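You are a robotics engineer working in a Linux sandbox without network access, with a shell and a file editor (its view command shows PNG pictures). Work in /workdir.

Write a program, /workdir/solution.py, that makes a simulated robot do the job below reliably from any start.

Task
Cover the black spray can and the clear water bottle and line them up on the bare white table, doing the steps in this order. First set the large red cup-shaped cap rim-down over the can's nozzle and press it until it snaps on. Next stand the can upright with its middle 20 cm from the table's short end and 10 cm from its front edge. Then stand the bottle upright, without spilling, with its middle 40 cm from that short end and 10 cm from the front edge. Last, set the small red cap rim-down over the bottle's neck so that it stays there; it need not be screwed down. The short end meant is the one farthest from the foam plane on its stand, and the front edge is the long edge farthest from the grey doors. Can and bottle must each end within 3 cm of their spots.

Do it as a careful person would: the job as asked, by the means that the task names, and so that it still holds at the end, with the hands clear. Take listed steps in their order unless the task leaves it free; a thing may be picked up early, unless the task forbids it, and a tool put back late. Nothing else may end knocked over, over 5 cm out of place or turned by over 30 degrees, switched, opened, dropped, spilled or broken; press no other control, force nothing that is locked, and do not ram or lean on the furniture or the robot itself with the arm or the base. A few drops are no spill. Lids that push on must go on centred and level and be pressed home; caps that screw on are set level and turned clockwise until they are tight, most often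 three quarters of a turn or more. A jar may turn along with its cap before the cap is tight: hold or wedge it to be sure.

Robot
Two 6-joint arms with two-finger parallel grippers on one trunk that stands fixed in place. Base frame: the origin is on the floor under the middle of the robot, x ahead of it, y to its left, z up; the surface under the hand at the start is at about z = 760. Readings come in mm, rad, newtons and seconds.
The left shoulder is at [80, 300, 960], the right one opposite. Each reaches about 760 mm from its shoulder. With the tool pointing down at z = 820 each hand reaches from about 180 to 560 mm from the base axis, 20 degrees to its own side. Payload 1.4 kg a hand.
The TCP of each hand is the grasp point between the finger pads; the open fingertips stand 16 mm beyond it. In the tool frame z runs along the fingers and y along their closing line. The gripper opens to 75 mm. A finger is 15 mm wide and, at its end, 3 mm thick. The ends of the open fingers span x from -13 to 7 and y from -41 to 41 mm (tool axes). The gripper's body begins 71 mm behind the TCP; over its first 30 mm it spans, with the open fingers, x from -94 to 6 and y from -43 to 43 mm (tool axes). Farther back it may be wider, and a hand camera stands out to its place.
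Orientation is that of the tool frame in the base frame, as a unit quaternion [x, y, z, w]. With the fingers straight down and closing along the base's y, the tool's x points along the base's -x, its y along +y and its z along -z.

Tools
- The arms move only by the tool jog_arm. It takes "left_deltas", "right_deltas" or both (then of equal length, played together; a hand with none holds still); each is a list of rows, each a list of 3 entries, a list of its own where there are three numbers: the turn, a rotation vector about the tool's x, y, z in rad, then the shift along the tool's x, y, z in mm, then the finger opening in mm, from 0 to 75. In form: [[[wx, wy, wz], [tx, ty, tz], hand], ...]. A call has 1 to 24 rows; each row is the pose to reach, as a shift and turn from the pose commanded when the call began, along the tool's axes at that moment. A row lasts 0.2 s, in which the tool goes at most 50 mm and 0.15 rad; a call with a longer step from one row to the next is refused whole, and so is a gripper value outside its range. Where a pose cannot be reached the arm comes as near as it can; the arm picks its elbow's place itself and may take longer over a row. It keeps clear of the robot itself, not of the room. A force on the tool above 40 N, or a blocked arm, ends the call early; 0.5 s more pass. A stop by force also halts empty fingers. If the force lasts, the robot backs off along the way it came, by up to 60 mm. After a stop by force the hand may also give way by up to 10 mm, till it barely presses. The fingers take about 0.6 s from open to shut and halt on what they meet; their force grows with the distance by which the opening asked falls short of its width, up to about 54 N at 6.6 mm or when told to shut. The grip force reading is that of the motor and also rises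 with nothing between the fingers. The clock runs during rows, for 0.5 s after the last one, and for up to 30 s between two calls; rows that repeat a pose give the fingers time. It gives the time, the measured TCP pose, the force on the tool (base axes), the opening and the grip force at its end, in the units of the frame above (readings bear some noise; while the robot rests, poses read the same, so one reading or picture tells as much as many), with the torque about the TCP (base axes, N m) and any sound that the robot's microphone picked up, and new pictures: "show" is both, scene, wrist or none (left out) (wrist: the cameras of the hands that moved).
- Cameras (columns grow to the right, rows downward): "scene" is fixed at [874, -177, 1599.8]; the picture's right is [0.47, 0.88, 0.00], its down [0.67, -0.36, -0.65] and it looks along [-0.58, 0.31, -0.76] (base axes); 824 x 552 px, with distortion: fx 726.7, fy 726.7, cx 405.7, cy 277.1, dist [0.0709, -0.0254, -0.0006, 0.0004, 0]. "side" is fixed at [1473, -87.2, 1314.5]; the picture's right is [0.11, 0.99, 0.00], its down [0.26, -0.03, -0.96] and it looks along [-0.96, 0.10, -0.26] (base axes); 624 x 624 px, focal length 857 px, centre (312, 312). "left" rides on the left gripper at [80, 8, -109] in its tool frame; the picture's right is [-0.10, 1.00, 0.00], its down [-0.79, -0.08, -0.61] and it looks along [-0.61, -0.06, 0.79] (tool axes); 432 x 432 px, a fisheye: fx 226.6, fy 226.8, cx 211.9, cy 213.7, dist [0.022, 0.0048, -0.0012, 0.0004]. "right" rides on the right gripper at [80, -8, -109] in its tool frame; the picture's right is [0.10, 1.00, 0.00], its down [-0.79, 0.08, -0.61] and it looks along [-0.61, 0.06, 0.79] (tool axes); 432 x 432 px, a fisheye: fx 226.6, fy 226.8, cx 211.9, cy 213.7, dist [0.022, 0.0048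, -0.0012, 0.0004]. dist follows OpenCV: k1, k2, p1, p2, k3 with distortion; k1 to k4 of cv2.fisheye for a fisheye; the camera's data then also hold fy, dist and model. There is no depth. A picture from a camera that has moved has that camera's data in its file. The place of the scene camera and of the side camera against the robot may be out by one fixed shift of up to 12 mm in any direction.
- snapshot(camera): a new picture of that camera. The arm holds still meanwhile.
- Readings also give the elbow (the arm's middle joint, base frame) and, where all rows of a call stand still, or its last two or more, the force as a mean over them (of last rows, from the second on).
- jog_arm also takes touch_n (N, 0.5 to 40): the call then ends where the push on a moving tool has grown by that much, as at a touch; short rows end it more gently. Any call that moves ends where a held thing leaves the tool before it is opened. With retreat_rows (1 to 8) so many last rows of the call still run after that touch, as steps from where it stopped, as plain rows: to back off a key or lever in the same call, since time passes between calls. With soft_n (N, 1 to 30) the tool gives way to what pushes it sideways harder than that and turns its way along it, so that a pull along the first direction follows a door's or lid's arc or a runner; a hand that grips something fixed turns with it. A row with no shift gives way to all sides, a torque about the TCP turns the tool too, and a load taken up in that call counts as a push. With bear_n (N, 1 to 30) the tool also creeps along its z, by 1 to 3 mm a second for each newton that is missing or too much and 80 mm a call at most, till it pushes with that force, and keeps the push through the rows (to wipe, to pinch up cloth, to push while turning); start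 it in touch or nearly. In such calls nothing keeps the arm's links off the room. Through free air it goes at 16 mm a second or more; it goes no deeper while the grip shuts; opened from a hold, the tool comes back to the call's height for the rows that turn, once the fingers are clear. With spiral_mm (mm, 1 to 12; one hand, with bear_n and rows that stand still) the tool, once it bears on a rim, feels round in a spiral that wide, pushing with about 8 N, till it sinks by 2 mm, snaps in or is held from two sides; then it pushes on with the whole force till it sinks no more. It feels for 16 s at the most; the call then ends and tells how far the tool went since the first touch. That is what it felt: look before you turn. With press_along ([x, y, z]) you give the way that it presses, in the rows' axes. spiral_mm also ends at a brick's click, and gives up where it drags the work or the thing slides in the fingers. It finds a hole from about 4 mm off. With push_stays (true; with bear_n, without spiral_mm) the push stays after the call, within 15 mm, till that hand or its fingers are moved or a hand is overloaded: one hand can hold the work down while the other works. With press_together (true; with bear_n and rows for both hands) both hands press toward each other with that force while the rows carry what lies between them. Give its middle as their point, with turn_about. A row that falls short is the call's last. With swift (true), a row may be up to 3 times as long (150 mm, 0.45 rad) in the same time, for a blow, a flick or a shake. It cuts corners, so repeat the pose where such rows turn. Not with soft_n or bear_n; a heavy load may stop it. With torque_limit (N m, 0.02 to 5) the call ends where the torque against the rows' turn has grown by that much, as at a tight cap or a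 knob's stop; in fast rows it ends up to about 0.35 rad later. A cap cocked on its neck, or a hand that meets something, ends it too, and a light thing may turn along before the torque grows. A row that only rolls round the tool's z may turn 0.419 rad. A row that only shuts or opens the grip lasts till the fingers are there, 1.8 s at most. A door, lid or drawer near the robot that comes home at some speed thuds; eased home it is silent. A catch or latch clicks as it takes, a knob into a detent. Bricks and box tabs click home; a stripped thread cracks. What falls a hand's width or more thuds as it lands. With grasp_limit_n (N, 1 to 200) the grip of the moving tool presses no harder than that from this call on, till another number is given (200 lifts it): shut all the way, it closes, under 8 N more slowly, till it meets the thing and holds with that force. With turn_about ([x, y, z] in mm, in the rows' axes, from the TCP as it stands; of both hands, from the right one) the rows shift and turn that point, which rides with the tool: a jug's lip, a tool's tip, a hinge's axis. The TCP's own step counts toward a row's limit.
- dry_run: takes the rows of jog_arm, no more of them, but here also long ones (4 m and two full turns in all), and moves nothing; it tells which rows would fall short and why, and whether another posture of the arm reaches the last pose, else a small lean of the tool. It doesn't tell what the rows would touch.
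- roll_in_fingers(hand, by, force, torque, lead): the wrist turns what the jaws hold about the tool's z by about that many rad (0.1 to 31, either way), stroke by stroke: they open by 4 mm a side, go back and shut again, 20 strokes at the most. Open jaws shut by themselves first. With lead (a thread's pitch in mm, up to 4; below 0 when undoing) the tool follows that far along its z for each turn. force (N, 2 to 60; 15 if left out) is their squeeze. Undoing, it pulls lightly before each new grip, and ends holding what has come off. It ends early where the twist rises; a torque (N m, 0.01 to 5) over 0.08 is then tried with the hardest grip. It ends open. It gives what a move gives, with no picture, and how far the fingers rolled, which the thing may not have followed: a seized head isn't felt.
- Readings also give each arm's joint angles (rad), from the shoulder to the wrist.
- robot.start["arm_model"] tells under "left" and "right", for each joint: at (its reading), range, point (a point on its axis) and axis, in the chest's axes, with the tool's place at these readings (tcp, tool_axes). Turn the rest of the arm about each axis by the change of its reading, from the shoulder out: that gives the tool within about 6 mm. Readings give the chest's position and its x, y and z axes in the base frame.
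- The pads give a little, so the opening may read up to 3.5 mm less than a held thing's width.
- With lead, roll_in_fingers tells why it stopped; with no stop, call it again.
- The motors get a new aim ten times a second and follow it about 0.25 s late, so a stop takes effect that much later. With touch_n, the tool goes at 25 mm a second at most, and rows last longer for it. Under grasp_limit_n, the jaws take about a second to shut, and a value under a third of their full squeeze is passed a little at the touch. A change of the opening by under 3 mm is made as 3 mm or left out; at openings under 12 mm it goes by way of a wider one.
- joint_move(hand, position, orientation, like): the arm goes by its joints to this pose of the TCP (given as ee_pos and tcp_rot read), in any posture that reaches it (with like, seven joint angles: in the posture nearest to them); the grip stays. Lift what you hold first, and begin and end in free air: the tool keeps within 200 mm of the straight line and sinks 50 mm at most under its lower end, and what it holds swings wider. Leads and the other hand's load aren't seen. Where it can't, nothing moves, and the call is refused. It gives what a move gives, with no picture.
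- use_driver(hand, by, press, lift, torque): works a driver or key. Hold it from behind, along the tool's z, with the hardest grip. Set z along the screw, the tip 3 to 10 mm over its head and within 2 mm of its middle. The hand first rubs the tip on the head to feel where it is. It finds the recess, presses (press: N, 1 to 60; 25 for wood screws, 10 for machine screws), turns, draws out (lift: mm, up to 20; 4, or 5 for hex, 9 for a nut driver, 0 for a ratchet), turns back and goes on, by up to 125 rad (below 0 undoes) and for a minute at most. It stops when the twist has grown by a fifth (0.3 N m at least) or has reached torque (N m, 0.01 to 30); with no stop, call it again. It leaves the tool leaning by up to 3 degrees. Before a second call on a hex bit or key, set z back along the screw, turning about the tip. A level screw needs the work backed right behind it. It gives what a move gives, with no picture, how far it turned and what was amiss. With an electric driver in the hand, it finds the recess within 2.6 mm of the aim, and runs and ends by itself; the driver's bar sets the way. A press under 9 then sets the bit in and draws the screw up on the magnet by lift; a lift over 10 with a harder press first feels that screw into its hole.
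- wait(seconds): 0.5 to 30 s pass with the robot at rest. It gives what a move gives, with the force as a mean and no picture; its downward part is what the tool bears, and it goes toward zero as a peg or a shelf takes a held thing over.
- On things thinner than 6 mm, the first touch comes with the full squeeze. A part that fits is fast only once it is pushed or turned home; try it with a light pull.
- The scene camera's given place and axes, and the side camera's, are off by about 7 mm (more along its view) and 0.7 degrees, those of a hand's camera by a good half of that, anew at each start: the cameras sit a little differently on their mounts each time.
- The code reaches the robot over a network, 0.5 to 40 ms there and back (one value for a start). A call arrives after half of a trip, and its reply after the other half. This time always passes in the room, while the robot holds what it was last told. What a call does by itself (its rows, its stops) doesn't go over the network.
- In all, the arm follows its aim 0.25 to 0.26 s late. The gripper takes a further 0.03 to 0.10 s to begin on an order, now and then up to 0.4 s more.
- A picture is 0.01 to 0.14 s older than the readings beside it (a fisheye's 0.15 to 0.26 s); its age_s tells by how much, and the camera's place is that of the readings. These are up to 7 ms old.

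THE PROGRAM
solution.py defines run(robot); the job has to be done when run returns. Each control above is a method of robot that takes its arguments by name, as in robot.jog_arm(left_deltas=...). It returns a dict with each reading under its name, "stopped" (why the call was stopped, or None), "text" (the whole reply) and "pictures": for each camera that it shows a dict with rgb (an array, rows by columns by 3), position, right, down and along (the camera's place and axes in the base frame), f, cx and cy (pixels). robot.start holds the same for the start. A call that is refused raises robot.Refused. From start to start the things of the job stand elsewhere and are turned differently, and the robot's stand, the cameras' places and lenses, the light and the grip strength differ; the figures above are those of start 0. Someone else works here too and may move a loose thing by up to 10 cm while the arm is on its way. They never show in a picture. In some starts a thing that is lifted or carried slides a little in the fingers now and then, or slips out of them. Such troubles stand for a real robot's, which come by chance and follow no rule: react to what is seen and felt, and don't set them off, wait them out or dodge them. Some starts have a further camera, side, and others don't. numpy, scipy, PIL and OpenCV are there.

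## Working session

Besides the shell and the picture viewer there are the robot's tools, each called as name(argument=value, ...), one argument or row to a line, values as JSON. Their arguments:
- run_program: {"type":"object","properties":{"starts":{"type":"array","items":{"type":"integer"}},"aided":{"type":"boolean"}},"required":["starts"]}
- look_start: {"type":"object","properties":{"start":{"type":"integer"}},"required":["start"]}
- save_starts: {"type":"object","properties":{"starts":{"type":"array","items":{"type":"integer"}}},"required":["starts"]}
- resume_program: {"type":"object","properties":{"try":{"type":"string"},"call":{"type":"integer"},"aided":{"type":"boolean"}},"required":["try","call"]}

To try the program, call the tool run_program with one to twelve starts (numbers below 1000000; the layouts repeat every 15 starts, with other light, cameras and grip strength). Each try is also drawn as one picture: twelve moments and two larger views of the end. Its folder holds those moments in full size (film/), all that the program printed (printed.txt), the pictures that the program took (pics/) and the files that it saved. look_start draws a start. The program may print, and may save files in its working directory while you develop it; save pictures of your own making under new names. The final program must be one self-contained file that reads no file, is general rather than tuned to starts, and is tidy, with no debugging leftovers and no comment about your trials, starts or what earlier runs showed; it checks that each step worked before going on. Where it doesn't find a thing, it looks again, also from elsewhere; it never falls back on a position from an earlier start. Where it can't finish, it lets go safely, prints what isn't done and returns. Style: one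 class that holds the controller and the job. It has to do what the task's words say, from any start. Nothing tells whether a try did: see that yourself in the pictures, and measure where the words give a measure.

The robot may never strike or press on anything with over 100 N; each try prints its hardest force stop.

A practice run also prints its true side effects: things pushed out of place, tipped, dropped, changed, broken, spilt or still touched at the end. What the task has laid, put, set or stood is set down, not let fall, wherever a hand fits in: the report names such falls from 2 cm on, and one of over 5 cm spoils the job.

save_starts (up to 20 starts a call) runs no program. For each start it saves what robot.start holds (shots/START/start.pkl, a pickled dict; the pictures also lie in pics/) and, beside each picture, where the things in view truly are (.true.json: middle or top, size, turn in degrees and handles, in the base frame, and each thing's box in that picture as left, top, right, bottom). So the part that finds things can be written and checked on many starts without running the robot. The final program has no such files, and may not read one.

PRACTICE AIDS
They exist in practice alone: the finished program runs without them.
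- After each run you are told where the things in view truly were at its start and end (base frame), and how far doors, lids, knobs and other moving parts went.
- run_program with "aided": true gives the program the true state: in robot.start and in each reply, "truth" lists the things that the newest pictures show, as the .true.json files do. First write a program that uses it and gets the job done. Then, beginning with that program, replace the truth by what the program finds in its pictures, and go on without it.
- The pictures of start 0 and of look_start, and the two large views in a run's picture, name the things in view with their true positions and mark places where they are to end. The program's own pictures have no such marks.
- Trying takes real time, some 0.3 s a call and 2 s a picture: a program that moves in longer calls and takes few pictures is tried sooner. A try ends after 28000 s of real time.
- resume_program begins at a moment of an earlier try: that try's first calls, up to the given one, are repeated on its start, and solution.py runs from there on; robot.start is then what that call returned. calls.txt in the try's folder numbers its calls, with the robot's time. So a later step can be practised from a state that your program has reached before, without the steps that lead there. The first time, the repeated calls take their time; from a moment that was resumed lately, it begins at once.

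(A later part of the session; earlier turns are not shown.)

View /workdir/v/scenes0.png

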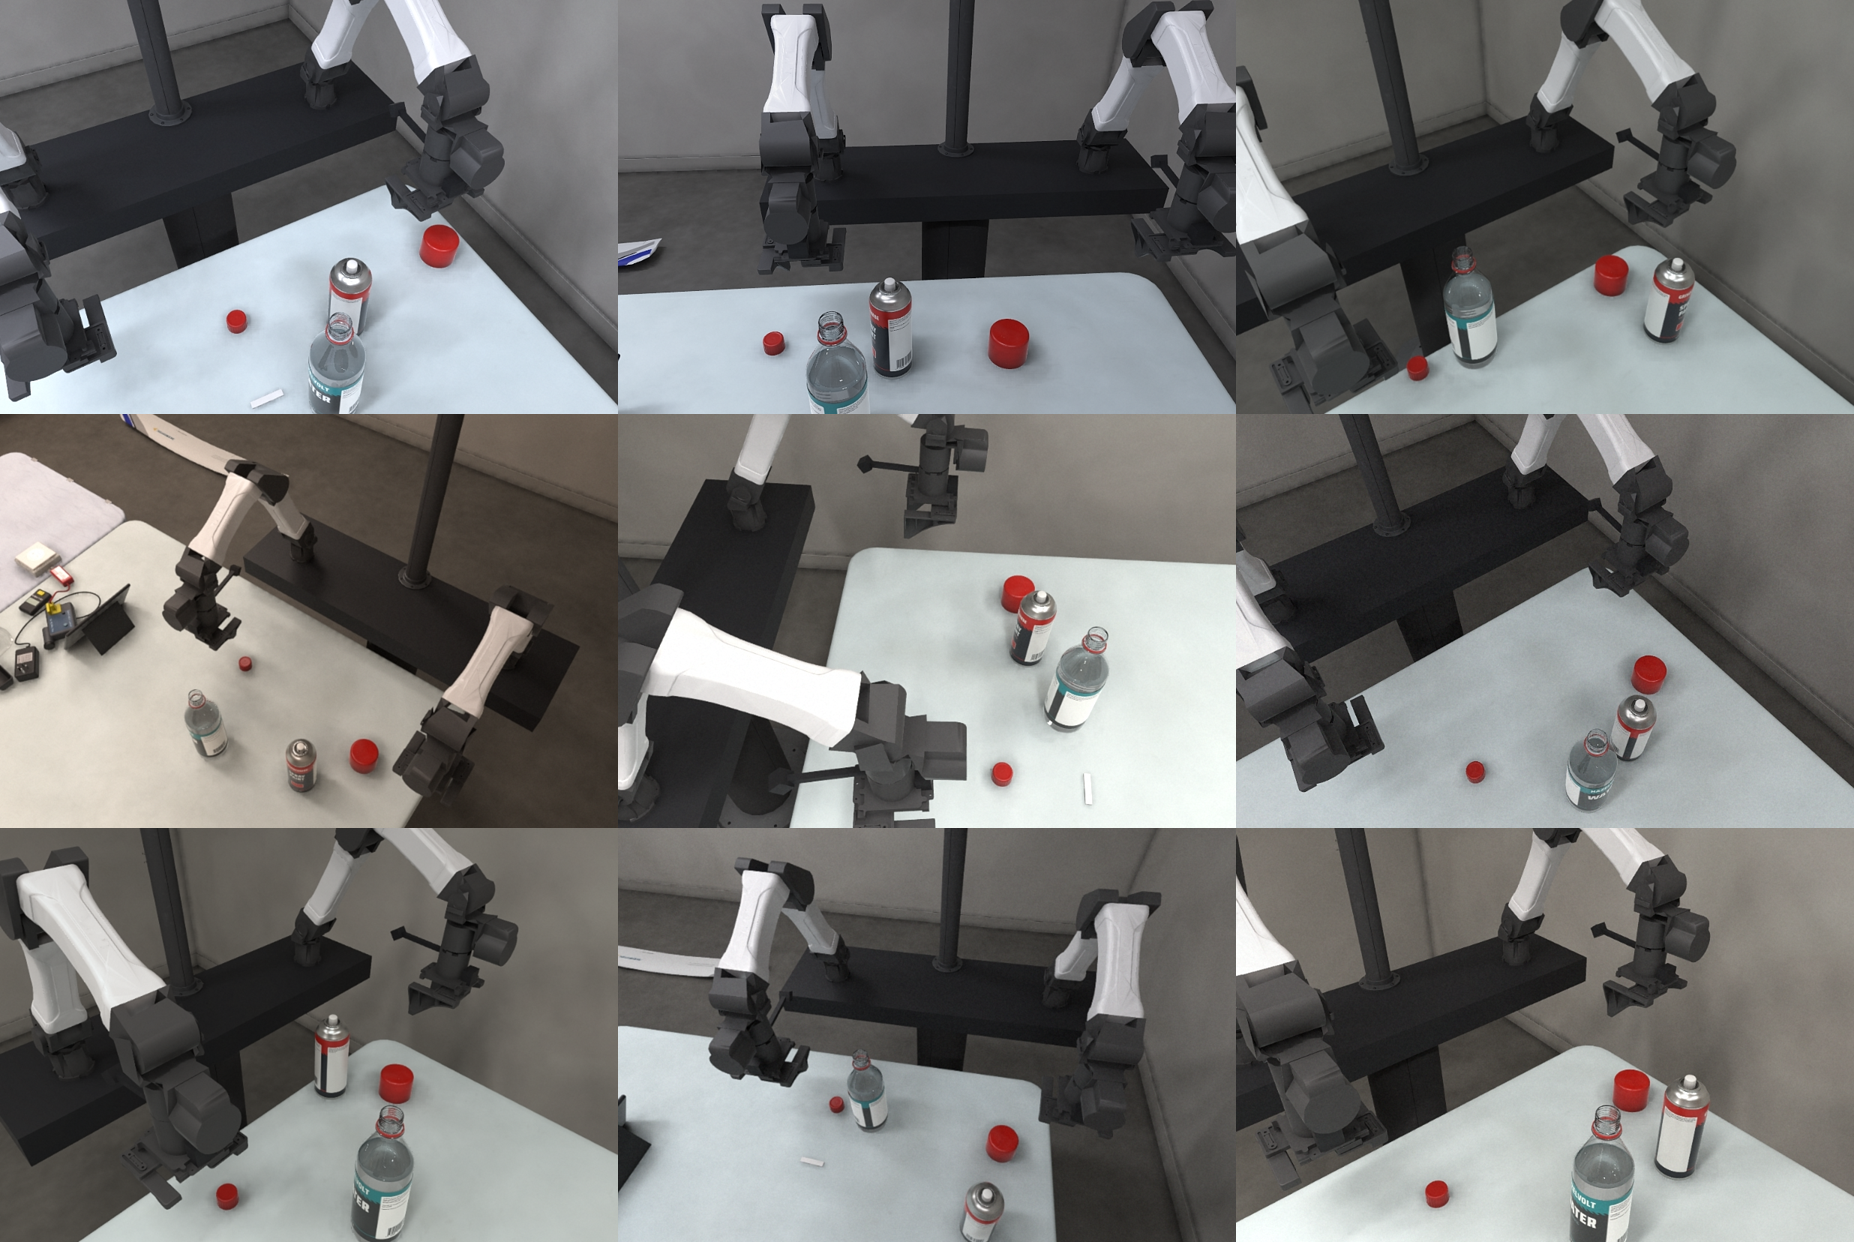

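View /workdir/v/scenes1.png

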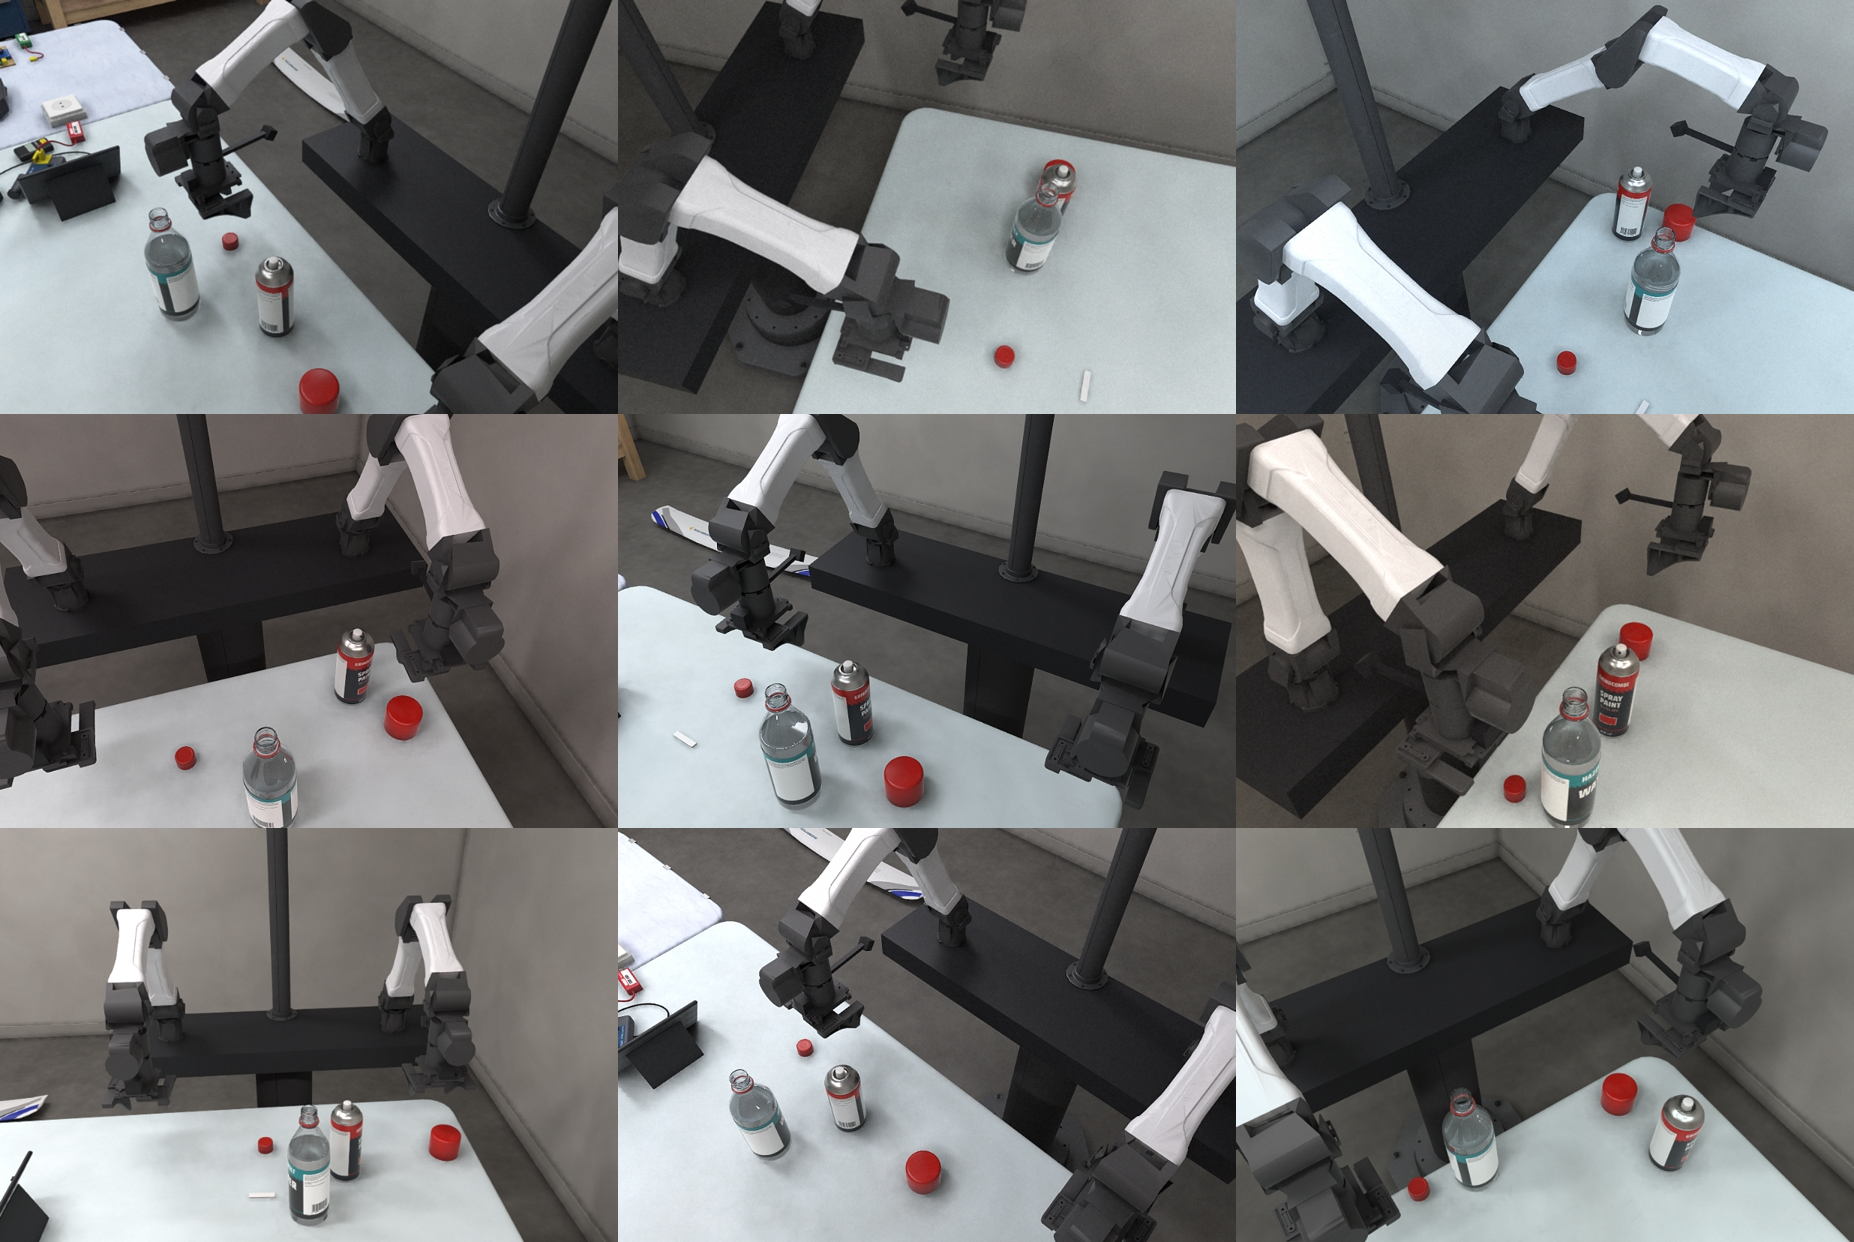

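```bash
cd /workdir; python - <<'E'
from PIL import Image
for cam in ['left','right']:
    W=Image.new('RGB',(5*380,3*380))
    for s in range(15):
        W.paste(Image.open(f'shots/{s}/pics/000_{cam}.png').resize((380,380)),((s%5)*380,(s//5)*380))
    W.save(f'v/{cam}s.png')
W=Image.new('RGB',(5*380,3*380))
for s in range(15):
    W.paste(Image.open(f'shots/{s}/pics/000_side.png').resize((380,380)),((s%5)*380,(s//5)*380))
W.save(f'v/sides.png')
E
```

```text
(no output)
```

View /workdir/v/lefts.png

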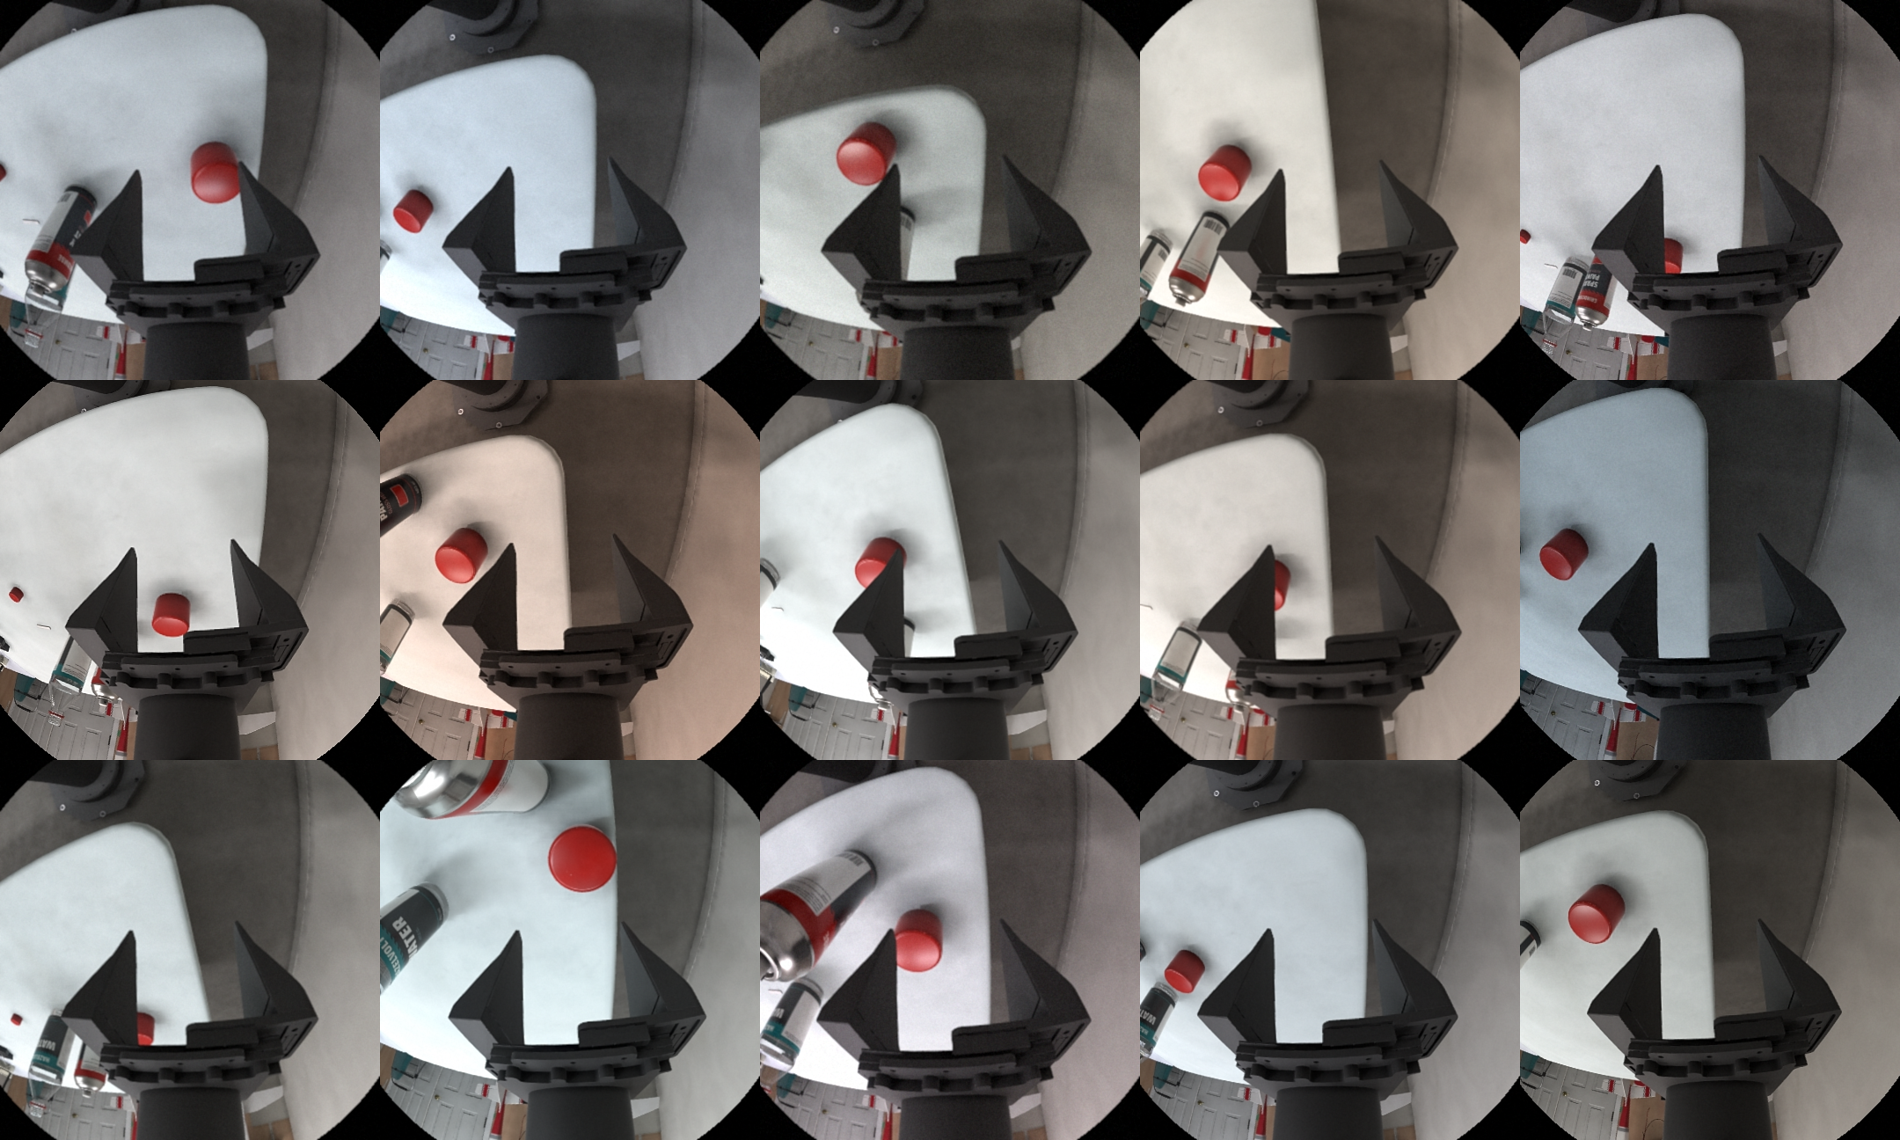

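View /workdir/v/sides.png

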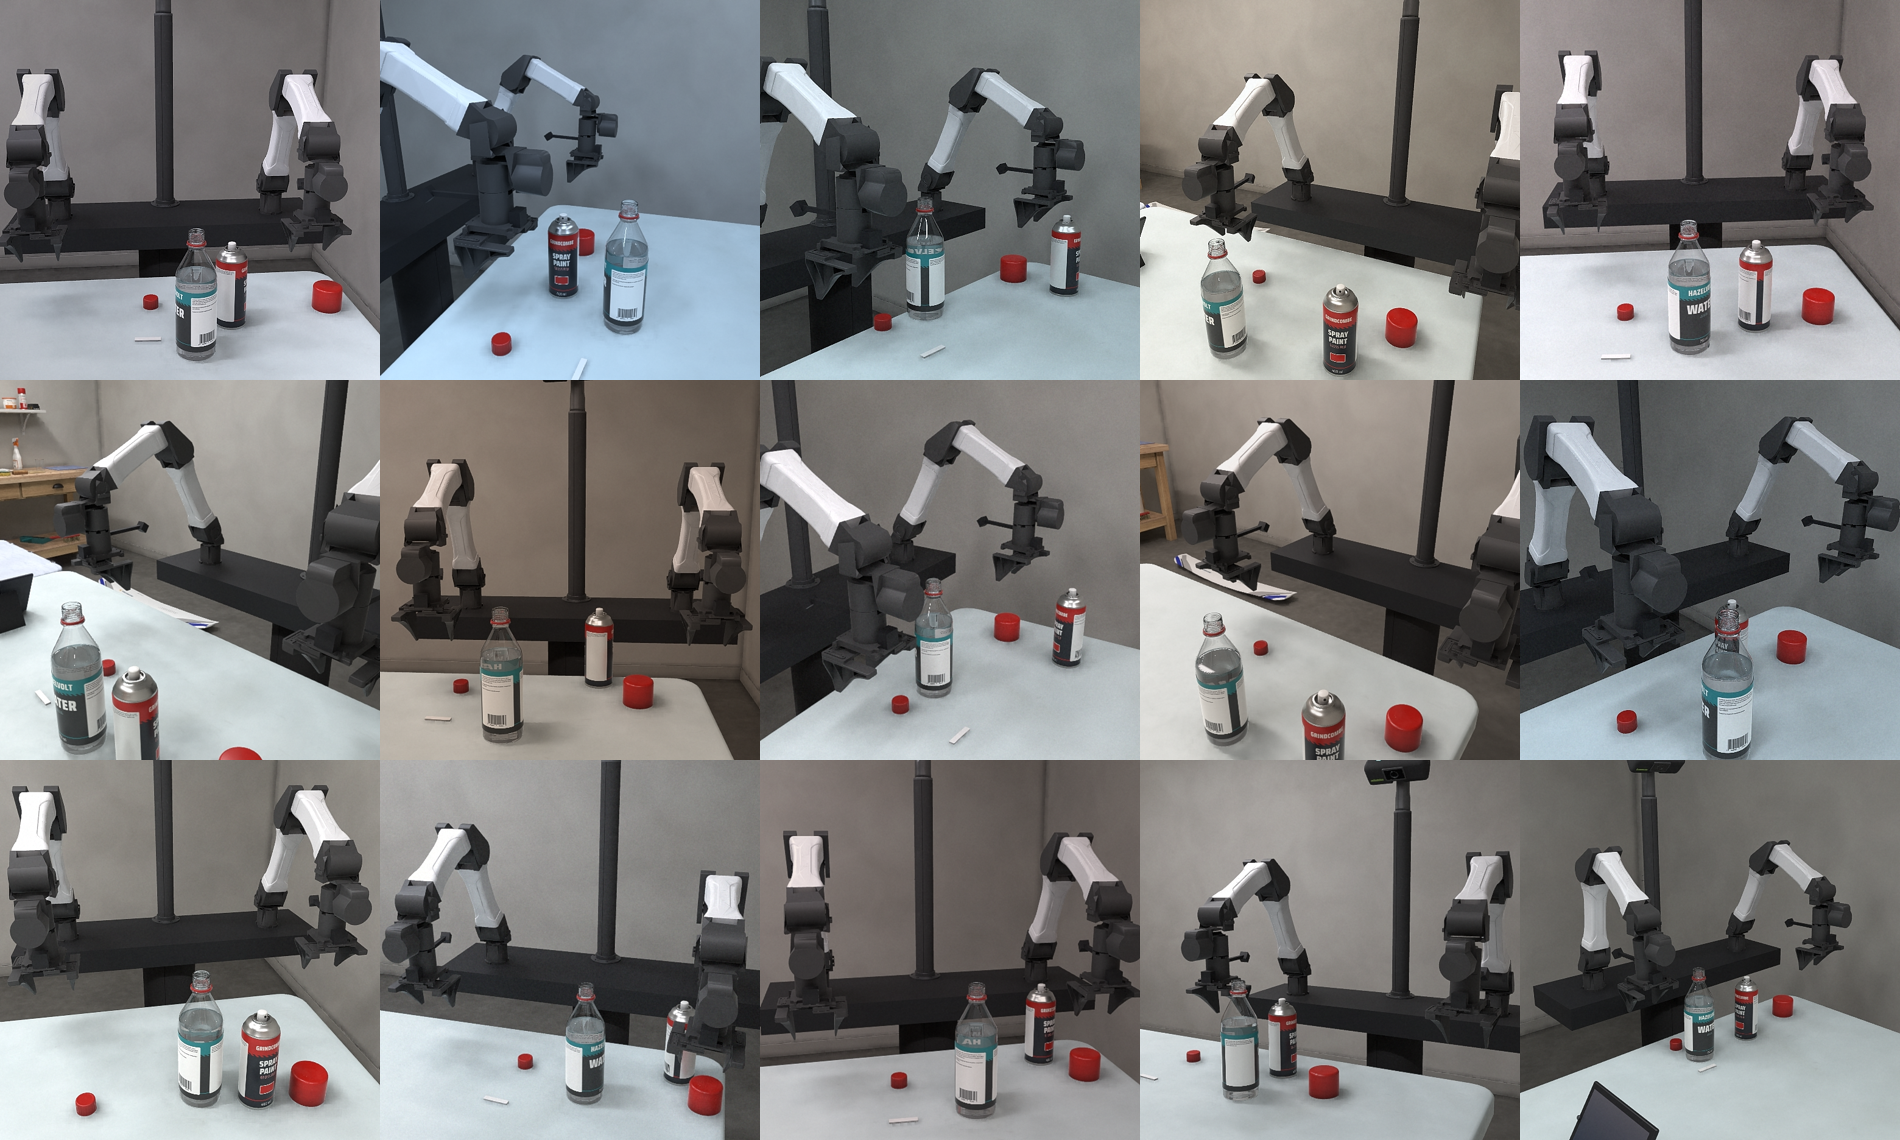

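look_start(
  start=3,
)

```text
t: 0.0
left_ee_pos: [397.8, 299.2, 885.6]
left_tcp_rot: [0.005, 1.0, 0.002, 0.002]
left_ft_force: [-0.9, -0.4, 0.3]
left_wrist_torque: [-0.01, 0.01, -0.02]
left_grip_width: 75.0
left_finger_force: 0.1
left_joint angles: [0.005, 0.466, 0.0, 1.625, 1.047, 1.574, -0.005]
left_elbow: [199.1, 298.8, 1196.0]
right_ee_pos: [396.2, -301.9, 884.6]
right_tcp_rot: [0.0, 1.0, 0.0, -0.001]
right_ft_force: [0.4, 0.4, 0.7]
right_wrist_torque: [-0.01, -0.01, 0.03]
right_grip_width: 75.0
right_finger_force: 0.1
right_joint angles: [-0.005, 0.466, 0.0, 1.63, 1.047, 1.571, -0.005]
right_elbow: [199.0, -301.0, 1195.9]
chest position: [-0.0, 0.1, 960.1]
chest axes: [[1.0, 0.0, 0.0], [0.0, 1.0, 0.0], [0.0, 0.0, 1.0]]
pictures: runs/002_start3/pics/000_scene.png, runs/002_start3/pics/000_right.png, runs/002_start3/pics/000_left.png, runs/002_start3/pics/000_side.png
```

View /workdir/runs/002_start3/pics/000_scene.png

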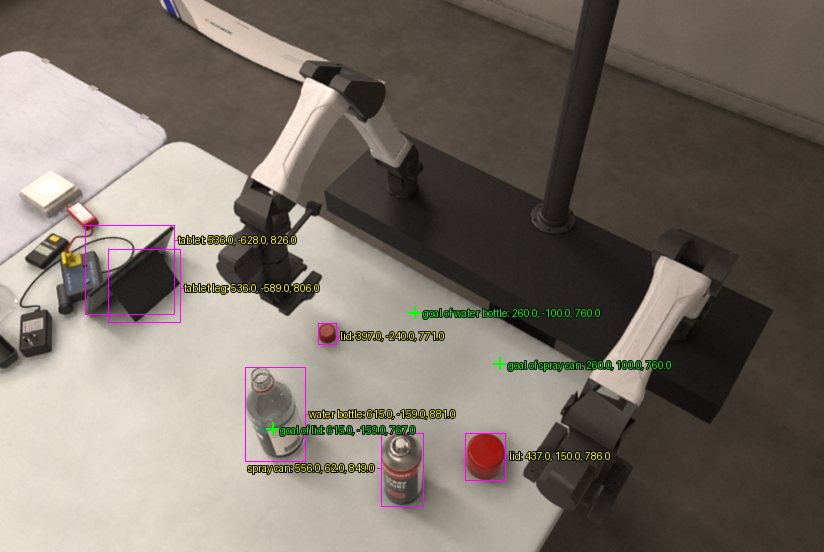

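```bash
cd /workdir; cat > geo.py <<'E'
import numpy as np, cv2, pickle, json, glob
def load(s):
    d=pickle.load(open(f'/workdir/shots/{s}/start.pkl','rb'))
    th={}
    for f in glob.glob(f'/workdir/shots/{s}/pics/*.true.json'):
        for t in json.load(open(f))['things']:
            n=t['name']
            if n=='lid': n='big' if t['size'][0]>50 else 'small'
            th[n]=t
    return d,th
def proj(p,X):
    X=np.asarray(X,float)
    R=np.array([p['right'],p['down'],p['along']])
    c=(X-np.array(p['position']))@R.T
    x,y,z=c[...,0],c[...,1],c[...,2]
    k=p.get('dist'); fy=p.get('fy',p['f'])
    if p.get('model')=='fisheye':
        r=np.hypot(x,y)+1e-12; t=np.arctan2(r,z); t2=t*t
        td=t*(1+t2*(k[0]+t2*(k[1]+t2*(k[2]+t2*k[3]))))
        a,b=x/r*td,y/r*td
    else:
        a,b=x/z,y/z
        if k is not None:
            r2=a*a+b*b; g=1+r2*(k[0]+r2*(k[1]+r2*k[4]))
            a,b=a*g+2*k[2]*a*b+k[3]*(r2+2*a*a), b*g+k[2]*(r2+2*b*b)+2*k[3]*a*b
    return np.stack([p['f']*a+p['cx'],fy*b+p['cy']],-1)
def ortho(p,x0,x1,y0,y1,res=2,z=760):
    xs=np.arange(x1,x0,-res); ys=np.arange(y1,y0,-res)
    X=np.stack(list(np.meshgrid(xs,ys,indexing='ij'))+[np.full((len(xs),len(ys)),z)],-1)
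    uv=proj(p,X).astype(np.float32)
    return cv2.remap(p['rgb'],uv[...,0],uv[...,1],cv2.INTER_LINEAR)
E
python - <<'E'
from geo import *
from PIL import Image
ims=[]
for s in [0,3,4,9,15,18]:
    d,th=load(s)
    t=th['work table']['top']
    dx,dy=t[0]-825,t[1]+513
    im=ortho(d['pictures']['scene'],150+dx,950+dx,-600+dy,500+dy,res=1.8).copy()
    def P(x,y): return (int((500-y)/1.8),int((950-x)/1.8))
    cv2.line(im,P(260,400),P(260,-600),(0,255,0),1);cv2.line(im,P(260,400),P(950,400),(0,255,0),1)
    cv2.line(im,P(285,377),P(285,-600),(255,0,255),1);cv2.line(im,P(285,377),P(950,377),(255,0,255),1)
    ims.append(im)
Image.fromarray(np.vstack([np.hstack(ims[:3]),np.hstack(ims[3:])])).save('v/a.png')
E
```

```text
(no output)
```

View /workdir/v/a.png

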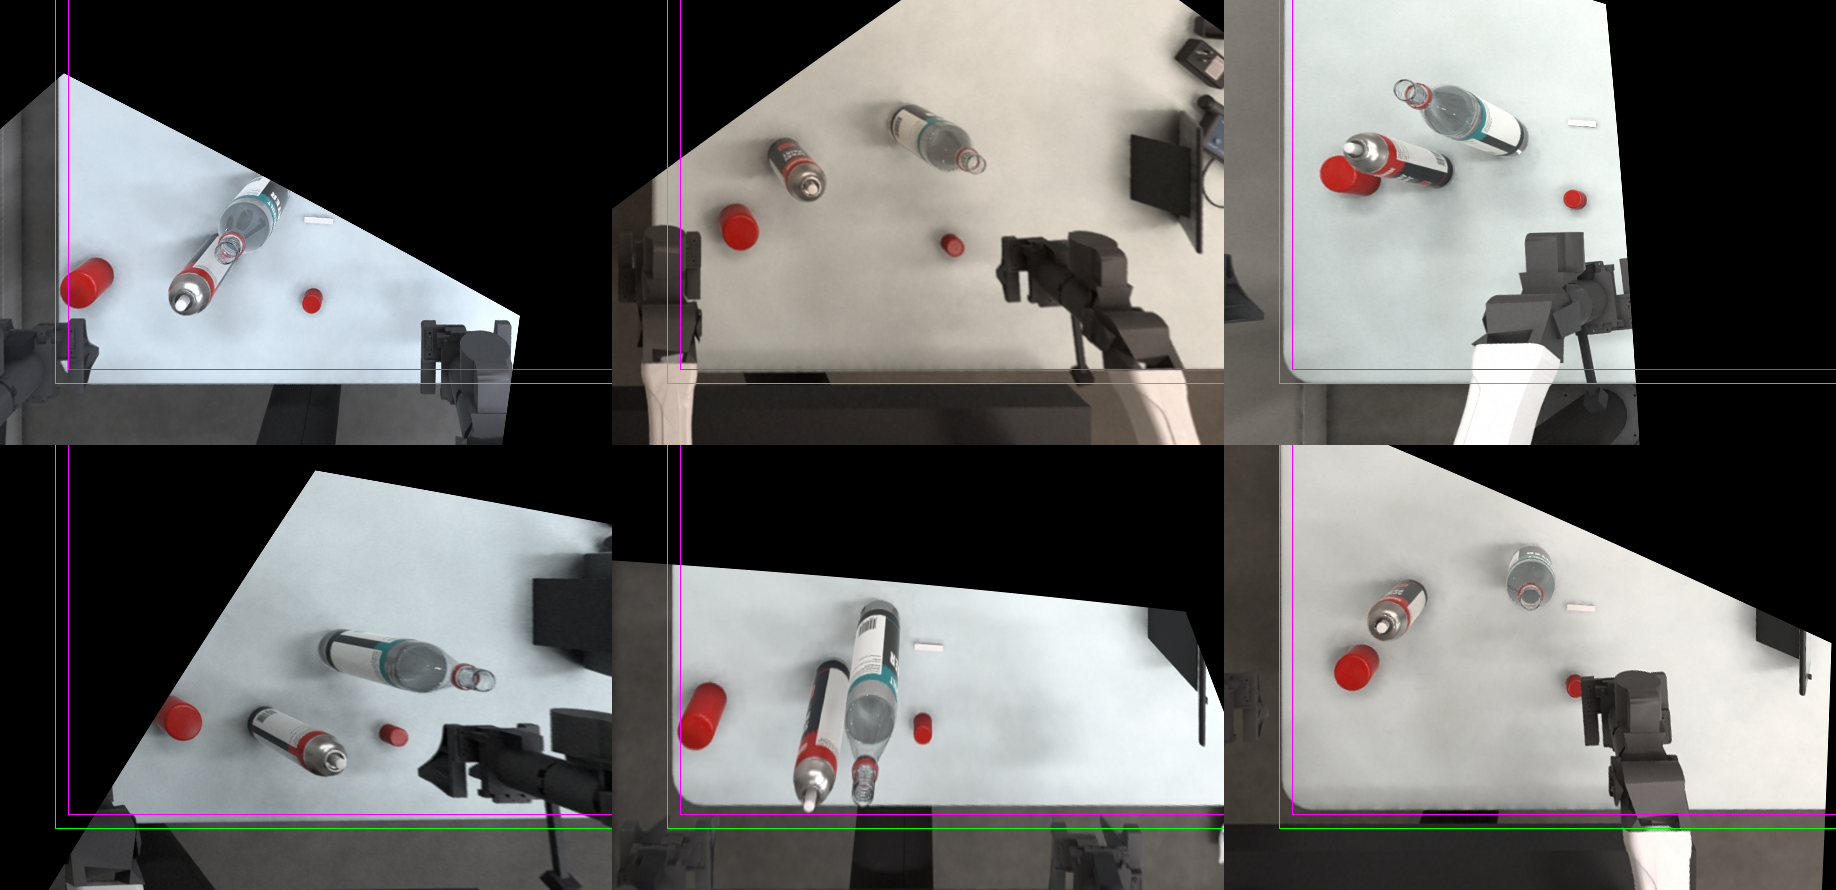

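```bash
cd /workdir; cat > kin.py <<'E'
import numpy as np
from scipy.spatial.transform import Rotation as Rot
def rv(v): return Rot.from_rotvec(v).as_matrix()
class Arm:
    def __init__(s,m,chest=(0,0,960)):
        k=[0,1,3,4,5,6]
        s.at=np.array(m['at'])[k]; s.rng=np.array(m['range'])[k]
        s.pt=np.array(m['point'])[k]+chest; s.ax=np.array(m['axis'])[k]; s.ax/=np.linalg.norm(s.ax,axis=1)[:,None]
        s.tcp=np.array(m['tcp'])+chest
        s.R0=Rot.from_matrix(np.array(m['tool_axes']).T).as_matrix()
    def fk(s,q,full=False):
        R=np.eye(3); t=np.zeros(3); P=[];A=[]
        for i in range(6):
            P.append(R@s.pt[i]+t); A.append(R@s.ax[i])
            Ri=rv(s.ax[i]*(q[i]-s.at[i])); t=t+R@(s.pt[i]-Ri@s.pt[i]); R=R@Ri
        if full: return R@s.tcp+t,R@s.R0,np.array(P),np.array(A)
        return R@s.tcp+t,R@s.R0
    def ik(s,p,R,q=None):
        q=np.array(s.at if q is None else q,float)
        for it in range(60):
            pp,RR,P,A=s.fk(q,True)
            e=np.r_[p-pp,200*Rot.from_matrix(R@RR.T).as_rotvec()]
            if np.linalg.norm(e)<.05: break
            J=np.vstack([np.cross(A,pp-P).T,200*A.T])
            dq=np.linalg.solve(J.T@J+100*np.eye(6),J.T@e)
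            q=np.clip(q+dq*min(1,.4/np.abs(dq).max()),s.rng[:,0],s.rng[:,1])
        return q,np.linalg.norm(e)
def tool(yaw,pitch):
    return rv([0,0,yaw])@rv([0,-pitch,0])@np.diag([-1.,1,-1])
E
python - <<'E'
from kin import *; from geo import *
d,th=load(0)
a=Arm(d['arm_model']['left'])
print(tool(0,.5))
for z in (775,800,900,960,1020):
  print('z',z)
  for pitch in range(0,100,10):
    ok=[]
    for r in range(150,800,10):
        q,e=a.ik(np.array([60+r,300,z]),tool(0,np.radians(pitch)))
        if e<.5: ok.append(r)
    print('  pitch',pitch,(ok[0],ok[-1]) if ok else None)
E
cat > solution.py <<'E'
import numpy as np, pickle, os, sys
def show(r):
    print({k:v for k,v in r.items() if k not in('pictures','truth','arm_model')})
def run(robot):
    print(os.getcwd(), os.listdir('.'), [a for a in dir(robot) if not a.startswith('_')])
    print(robot.start.get('truth'))
    r=robot.jog_arm(left_deltas=[[[0,0,0],[0,0,-40*i],75] for i in range(1,4)]); show(r); print(r.get('truth'))
    r=robot.wait(seconds=1); show(r)
    r=robot.jog_arm(left_deltas=[[[0,0,0],[0,0,0],75]]*2,show='wrist'); show(r); print(r.get('truth'))
    r=robot.snapshot(camera='scene'); show(r)
    r=robot.dry_run(left_deltas=[[[0,0,0],[0,0,-400],75]]); show(r)
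    r=robot.joint_move(hand='left',position=[450,200,1050],orientation=[0,0.924,0,0.383]); show(r)
    r=robot.jog_arm(left_deltas=[[[0,0,0],[0,0,0],0]]); show(r)
    for i in range(5):
        r=robot.jog_arm(left_deltas=[[[0,0,0],[0,1,0],0]]); print(r['t'],r['left_ee_pos'],r['left_tcp_rot'],r['left_ft_force'])
    for i in range(8):
        r=robot.jog_arm(left_deltas=[[[0,0,0],[0,-1,0],0]]); print(r['t'],r['left_ee_pos'],r['left_tcp_rot'],r['left_ft_force'])
    for i in range(8):
        r=robot.jog_arm(left_deltas=[[[0,0,0],[0,0,1],0]]); print(r['t'],r['left_ee_pos'],r['left_tcp_rot'],r['left_ft_force'])
    for i in range(8):
        r=robot.jog_arm(left_deltas=[[[0,0,0],[0,0,-1],0]]); print(r['t'],r['left_ee_pos'],r['left_tcp_rot'],r['left_ft_force'])
    try:
        import kin; print('import ok')
    except Exception as e: print(e)
E
```

```text
[[-0.87758256  0.          0.47942554]
 [ 0.          1.          0.        ]
 [-0.47942554  0.         -0.87758256]]
z 775
  pitch 0 (150, 490)
  pitch 10 (150, 530)
  pitch 20 (150, 570)
  pitch 30 (180, 610)
  pitch 40 (230, 650)
  pitch 50 (270, 690)
  pitch 60 (300, 720)
  pitch 70 (400, 740)
  pitch 80 (500, 750)
  pitch 90 (580, 750)
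z 800
  pitch 0 (150, 480)
  pitch 10 (150, 520)
  pitch 20 (150, 570)
  pitch 30 (150, 610)
  pitch 40 (210, 650)
  pitch 50 (260, 690)
  pitch 60 (300, 720)
  pitch 70 (370, 740)
  pitch 80 (480, 760)
  pitch 90 (560, 760)
z 900
  pitch 0 (150, 450)
  pitch 10 (150, 500)
  pitch 20 (150, 540)
  pitch 30 (150, 590)
  pitch 40 (150, 630)
  pitch 50 (150, 670)
  pitch 60 (180, 710)
  pitch 70 (290, 740)
  pitch 80 (330, 760)
  pitch 90 (470, 770)
z 960
  pitch 0 (150, 400)
  pitch 10 (150, 460)
  pitch 20 (150, 510)
  pitch 30 (150, 560)
  pitch 40 (150, 610)
  pitch 50 (150, 650)
  pitch 60 (150, 690)
  pitch 70 (200, 730)
  pitch 80 (230, 750)
  pitch 90 (340, 770)
z 1020
  pitch 0 (150, 310)
  pitch 10 (150, 410)
  pitch 20 (150, 470)
  pitch 30 (150, 530)
  pitch 40 (150, 580)
  pitch 50 (150, 620)
  pitch 60 (150, 670)
  pitch 70 (150, 710)
  pitch 80 (200, 740)
  pitch 90 (230, 760)
```

run_program(
  starts=[0],
  aided=true,
)

```text
start 0: the program ran to its end; ended at 26 s after 36 calls; force stops 0; side effects: none; picture: runs/003_start0/film.png
truly, at the start (base frame, mm): spray can middle [506.0, 103.0, 849.0], turned 165.0 degrees; work table top [825.0, -513.0, 760.0], turned -90.0 degrees; water bottle middle [610.0, 18.0, 881.0], turned 0.0 degrees; lid middle [420.0, -61.0, 771.0], turned -90.0 degrees; lid middle [460.0, 329.0, 786.0], turned -90.0 degrees; glue spreader middle [560.0, -71.0, 762.0], turned -94.0 degrees; tablet leg middle [636.0, -489.0, 806.0], turned to -0.1 degrees (shut -45.0, open 0.0); tablet middle [636.0, -528.0, 826.0], turned 0.0 degrees
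truly, at the end (base frame, mm): spray can middle [506.0, 103.0, 849.0], turned 165.0 degrees; work table top [825.0, -513.0, 760.0], turned -90.0 degrees; water bottle middle [610.0, 18.0, 881.0], turned 0.0 degrees; lid middle [420.0, -61.0, 771.0], turned -90.0 degrees; lid middle [460.0, 329.0, 786.0], turned -90.0 degrees; glue spreader middle [560.0, -71.0, 762.0], turned -94.0 degrees; tablet leg middle [636.0, -489.0, 806.0], turned to -0.1 degrees (shut -45.0, open 0.0); tablet middle [636.0, -528.0, 826.0], turned 0.0 degrees
truly, parts that move: tablet leg turns from -45 (shut) to 0 (open) degrees: -0.1 at the start, -0.1 to -0.1 on the way, -0.1 at the end
orque': [0.02, 0.0, 0.0], 'right_grip_width': 75.0, 'right_finger_force': 0.0, 'right_joint angles': [0.002, 0.468, 0.0, 1.63, 1.047, 1.562, -0.003], 'right_elbow': [198.9, -300.1, 1196.0], "left joints allow a turn about the tool's z of": [2.269, -1.745], 'chest position': [0.0, -0.0, 959.7], 'chest axes': [[1.0, 0.0, 0.0], [0.0, 1.0, 0.0], [0.0, 0.0, 1.0]]}
6.5 [451.1, 200.3, 1048.6] [0.001, 0.925, -0.001, 0.381] [1.4, -0.5, 0.8]
7.2 [451.4, 200.8, 1048.7] [0.001, 0.925, -0.001, 0.38] [0.1, -0.3, -0.5]
7.9 [451.5, 201.5, 1048.7] [0.0, 0.925, -0.001, 0.38] [-0.2, -0.2, -0.7]
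8.6 [451.5, 202.1, 1048.8] [0.001, 0.925, -0.002, 0.38] [2.0, -2.4, 0.2]
9.3 [451.7, 202.5, 1048.7] [0.0, 0.925, -0.001, 0.38] [2.0, -2.0, 0.4]
10.1 [451.5, 202.3, 1048.8] [0.0, 0.925, 0.0, 0.38] [2.4, -1.1, 1.6]
10.8 [451.5, 201.3, 1048.6] [0.001, 0.925, -0.001, 0.38] [0.1, 0.0, -0.3]
11.5 [451.4, 201.1, 1048.7] [0.001, 0.925, -0.002, 0.38] [0.6, -0.4, 0.0]
12.2 [451.3, 200.8, 1048.7] [0.001, 0.925, -0.002, 0.38] [2.0, -0.9, 1.6]
12.9 [451.3, 200.6, 1048.7] [0.001, 0.925, -0.002, 0.38] [2.1, -0.3, 0.9]
13.6 [450.9, 199.0, 1048.8] [0.002, 0.925, -0.002, 0.38] [2.0, 0.2, 0.4]
14.3 [450.4, 197.8, 1048.5] [0.003, 0.925, -0.003, 0.38] [2.0, 0.8, 0.3]
15.1 [450.0, 197.0, 1048.7] [0.003, 0.925, -0.003, 0.38] [-1.4, 1.6, -2.6]
15.8 [450.0, 197.1, 1048.7] [0.003, 0.925, -0.003, 0.38] [-1.7, 0.6, -2.4]
16.5 [450.0, 197.1, 1048.7] [0.003, 0.925, -0.003, 0.38] [-0.7, 0.5, -0.1]
17.2 [450.2, 197.5, 1048.6] [0.003, 0.925, -0.003, 0.38] [-2.0, 1.1, 0.0]
17.9 [451.1, 197.3, 1047.9] [0.003, 0.925, -0.003, 0.38] [-1.8, 0.7, -0.1]
18.6 [451.6, 197.6, 1048.2] [0.002, 0.925, -0.003, 0.381] [-0.4, 0.5, 0.8]
19.3 [452.7, 197.4, 1049.2] [0.0, 0.923, 0.0, 0.385] [1.7, 0.5, 2.9]
20.0 [453.8, 197.3, 1048.9] [0.001, 0.923, 0.0, 0.386] [-0.5, 1.0, 1.8]
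20.7 [454.4, 197.2, 1047.8] [0.001, 0.923, 0.0, 0.385] [-1.5, 0.4, 1.0]
21.4 [454.3, 197.3, 1047.8] [0.001, 0.923, 0.0, 0.385] [-0.4, 0.6, 0.9]
22.2 [454.2, 197.1, 1047.8] [0.001, 0.923, 0.0, 0.385] [1.9, 1.0, 1.3]
22.9 [454.1, 197.3, 1047.8] [0.001, 0.923, 0.0, 0.385] [2.2, -0.3, 2.2]
23.6 [454.1, 197.1, 1047.8] [0.001, 0.923, 0.0, 0.385] [1.1, 0.8, 2.3]
24.3 [453.9, 197.1, 1047.7] [0.001, 0.923, 0.0, 0.384] [-0.1, 0.3, -0.9]
25.0 [453.9, 197.1, 1047.7] [0.001, 0.923, 0.0, 0.384] [1.4, 0.5, 0.9]
25.7 [452.5, 196.8, 1047.1] [0.001, 0.924, 0.001, 0.382] [2.0, 0.0, -0.6]
26.4 [452.4, 196.8, 1047.0] [0.001, 0.924, 0.001, 0.382] [0.1, 0.8, -1.3]
No module named 'kin'
```

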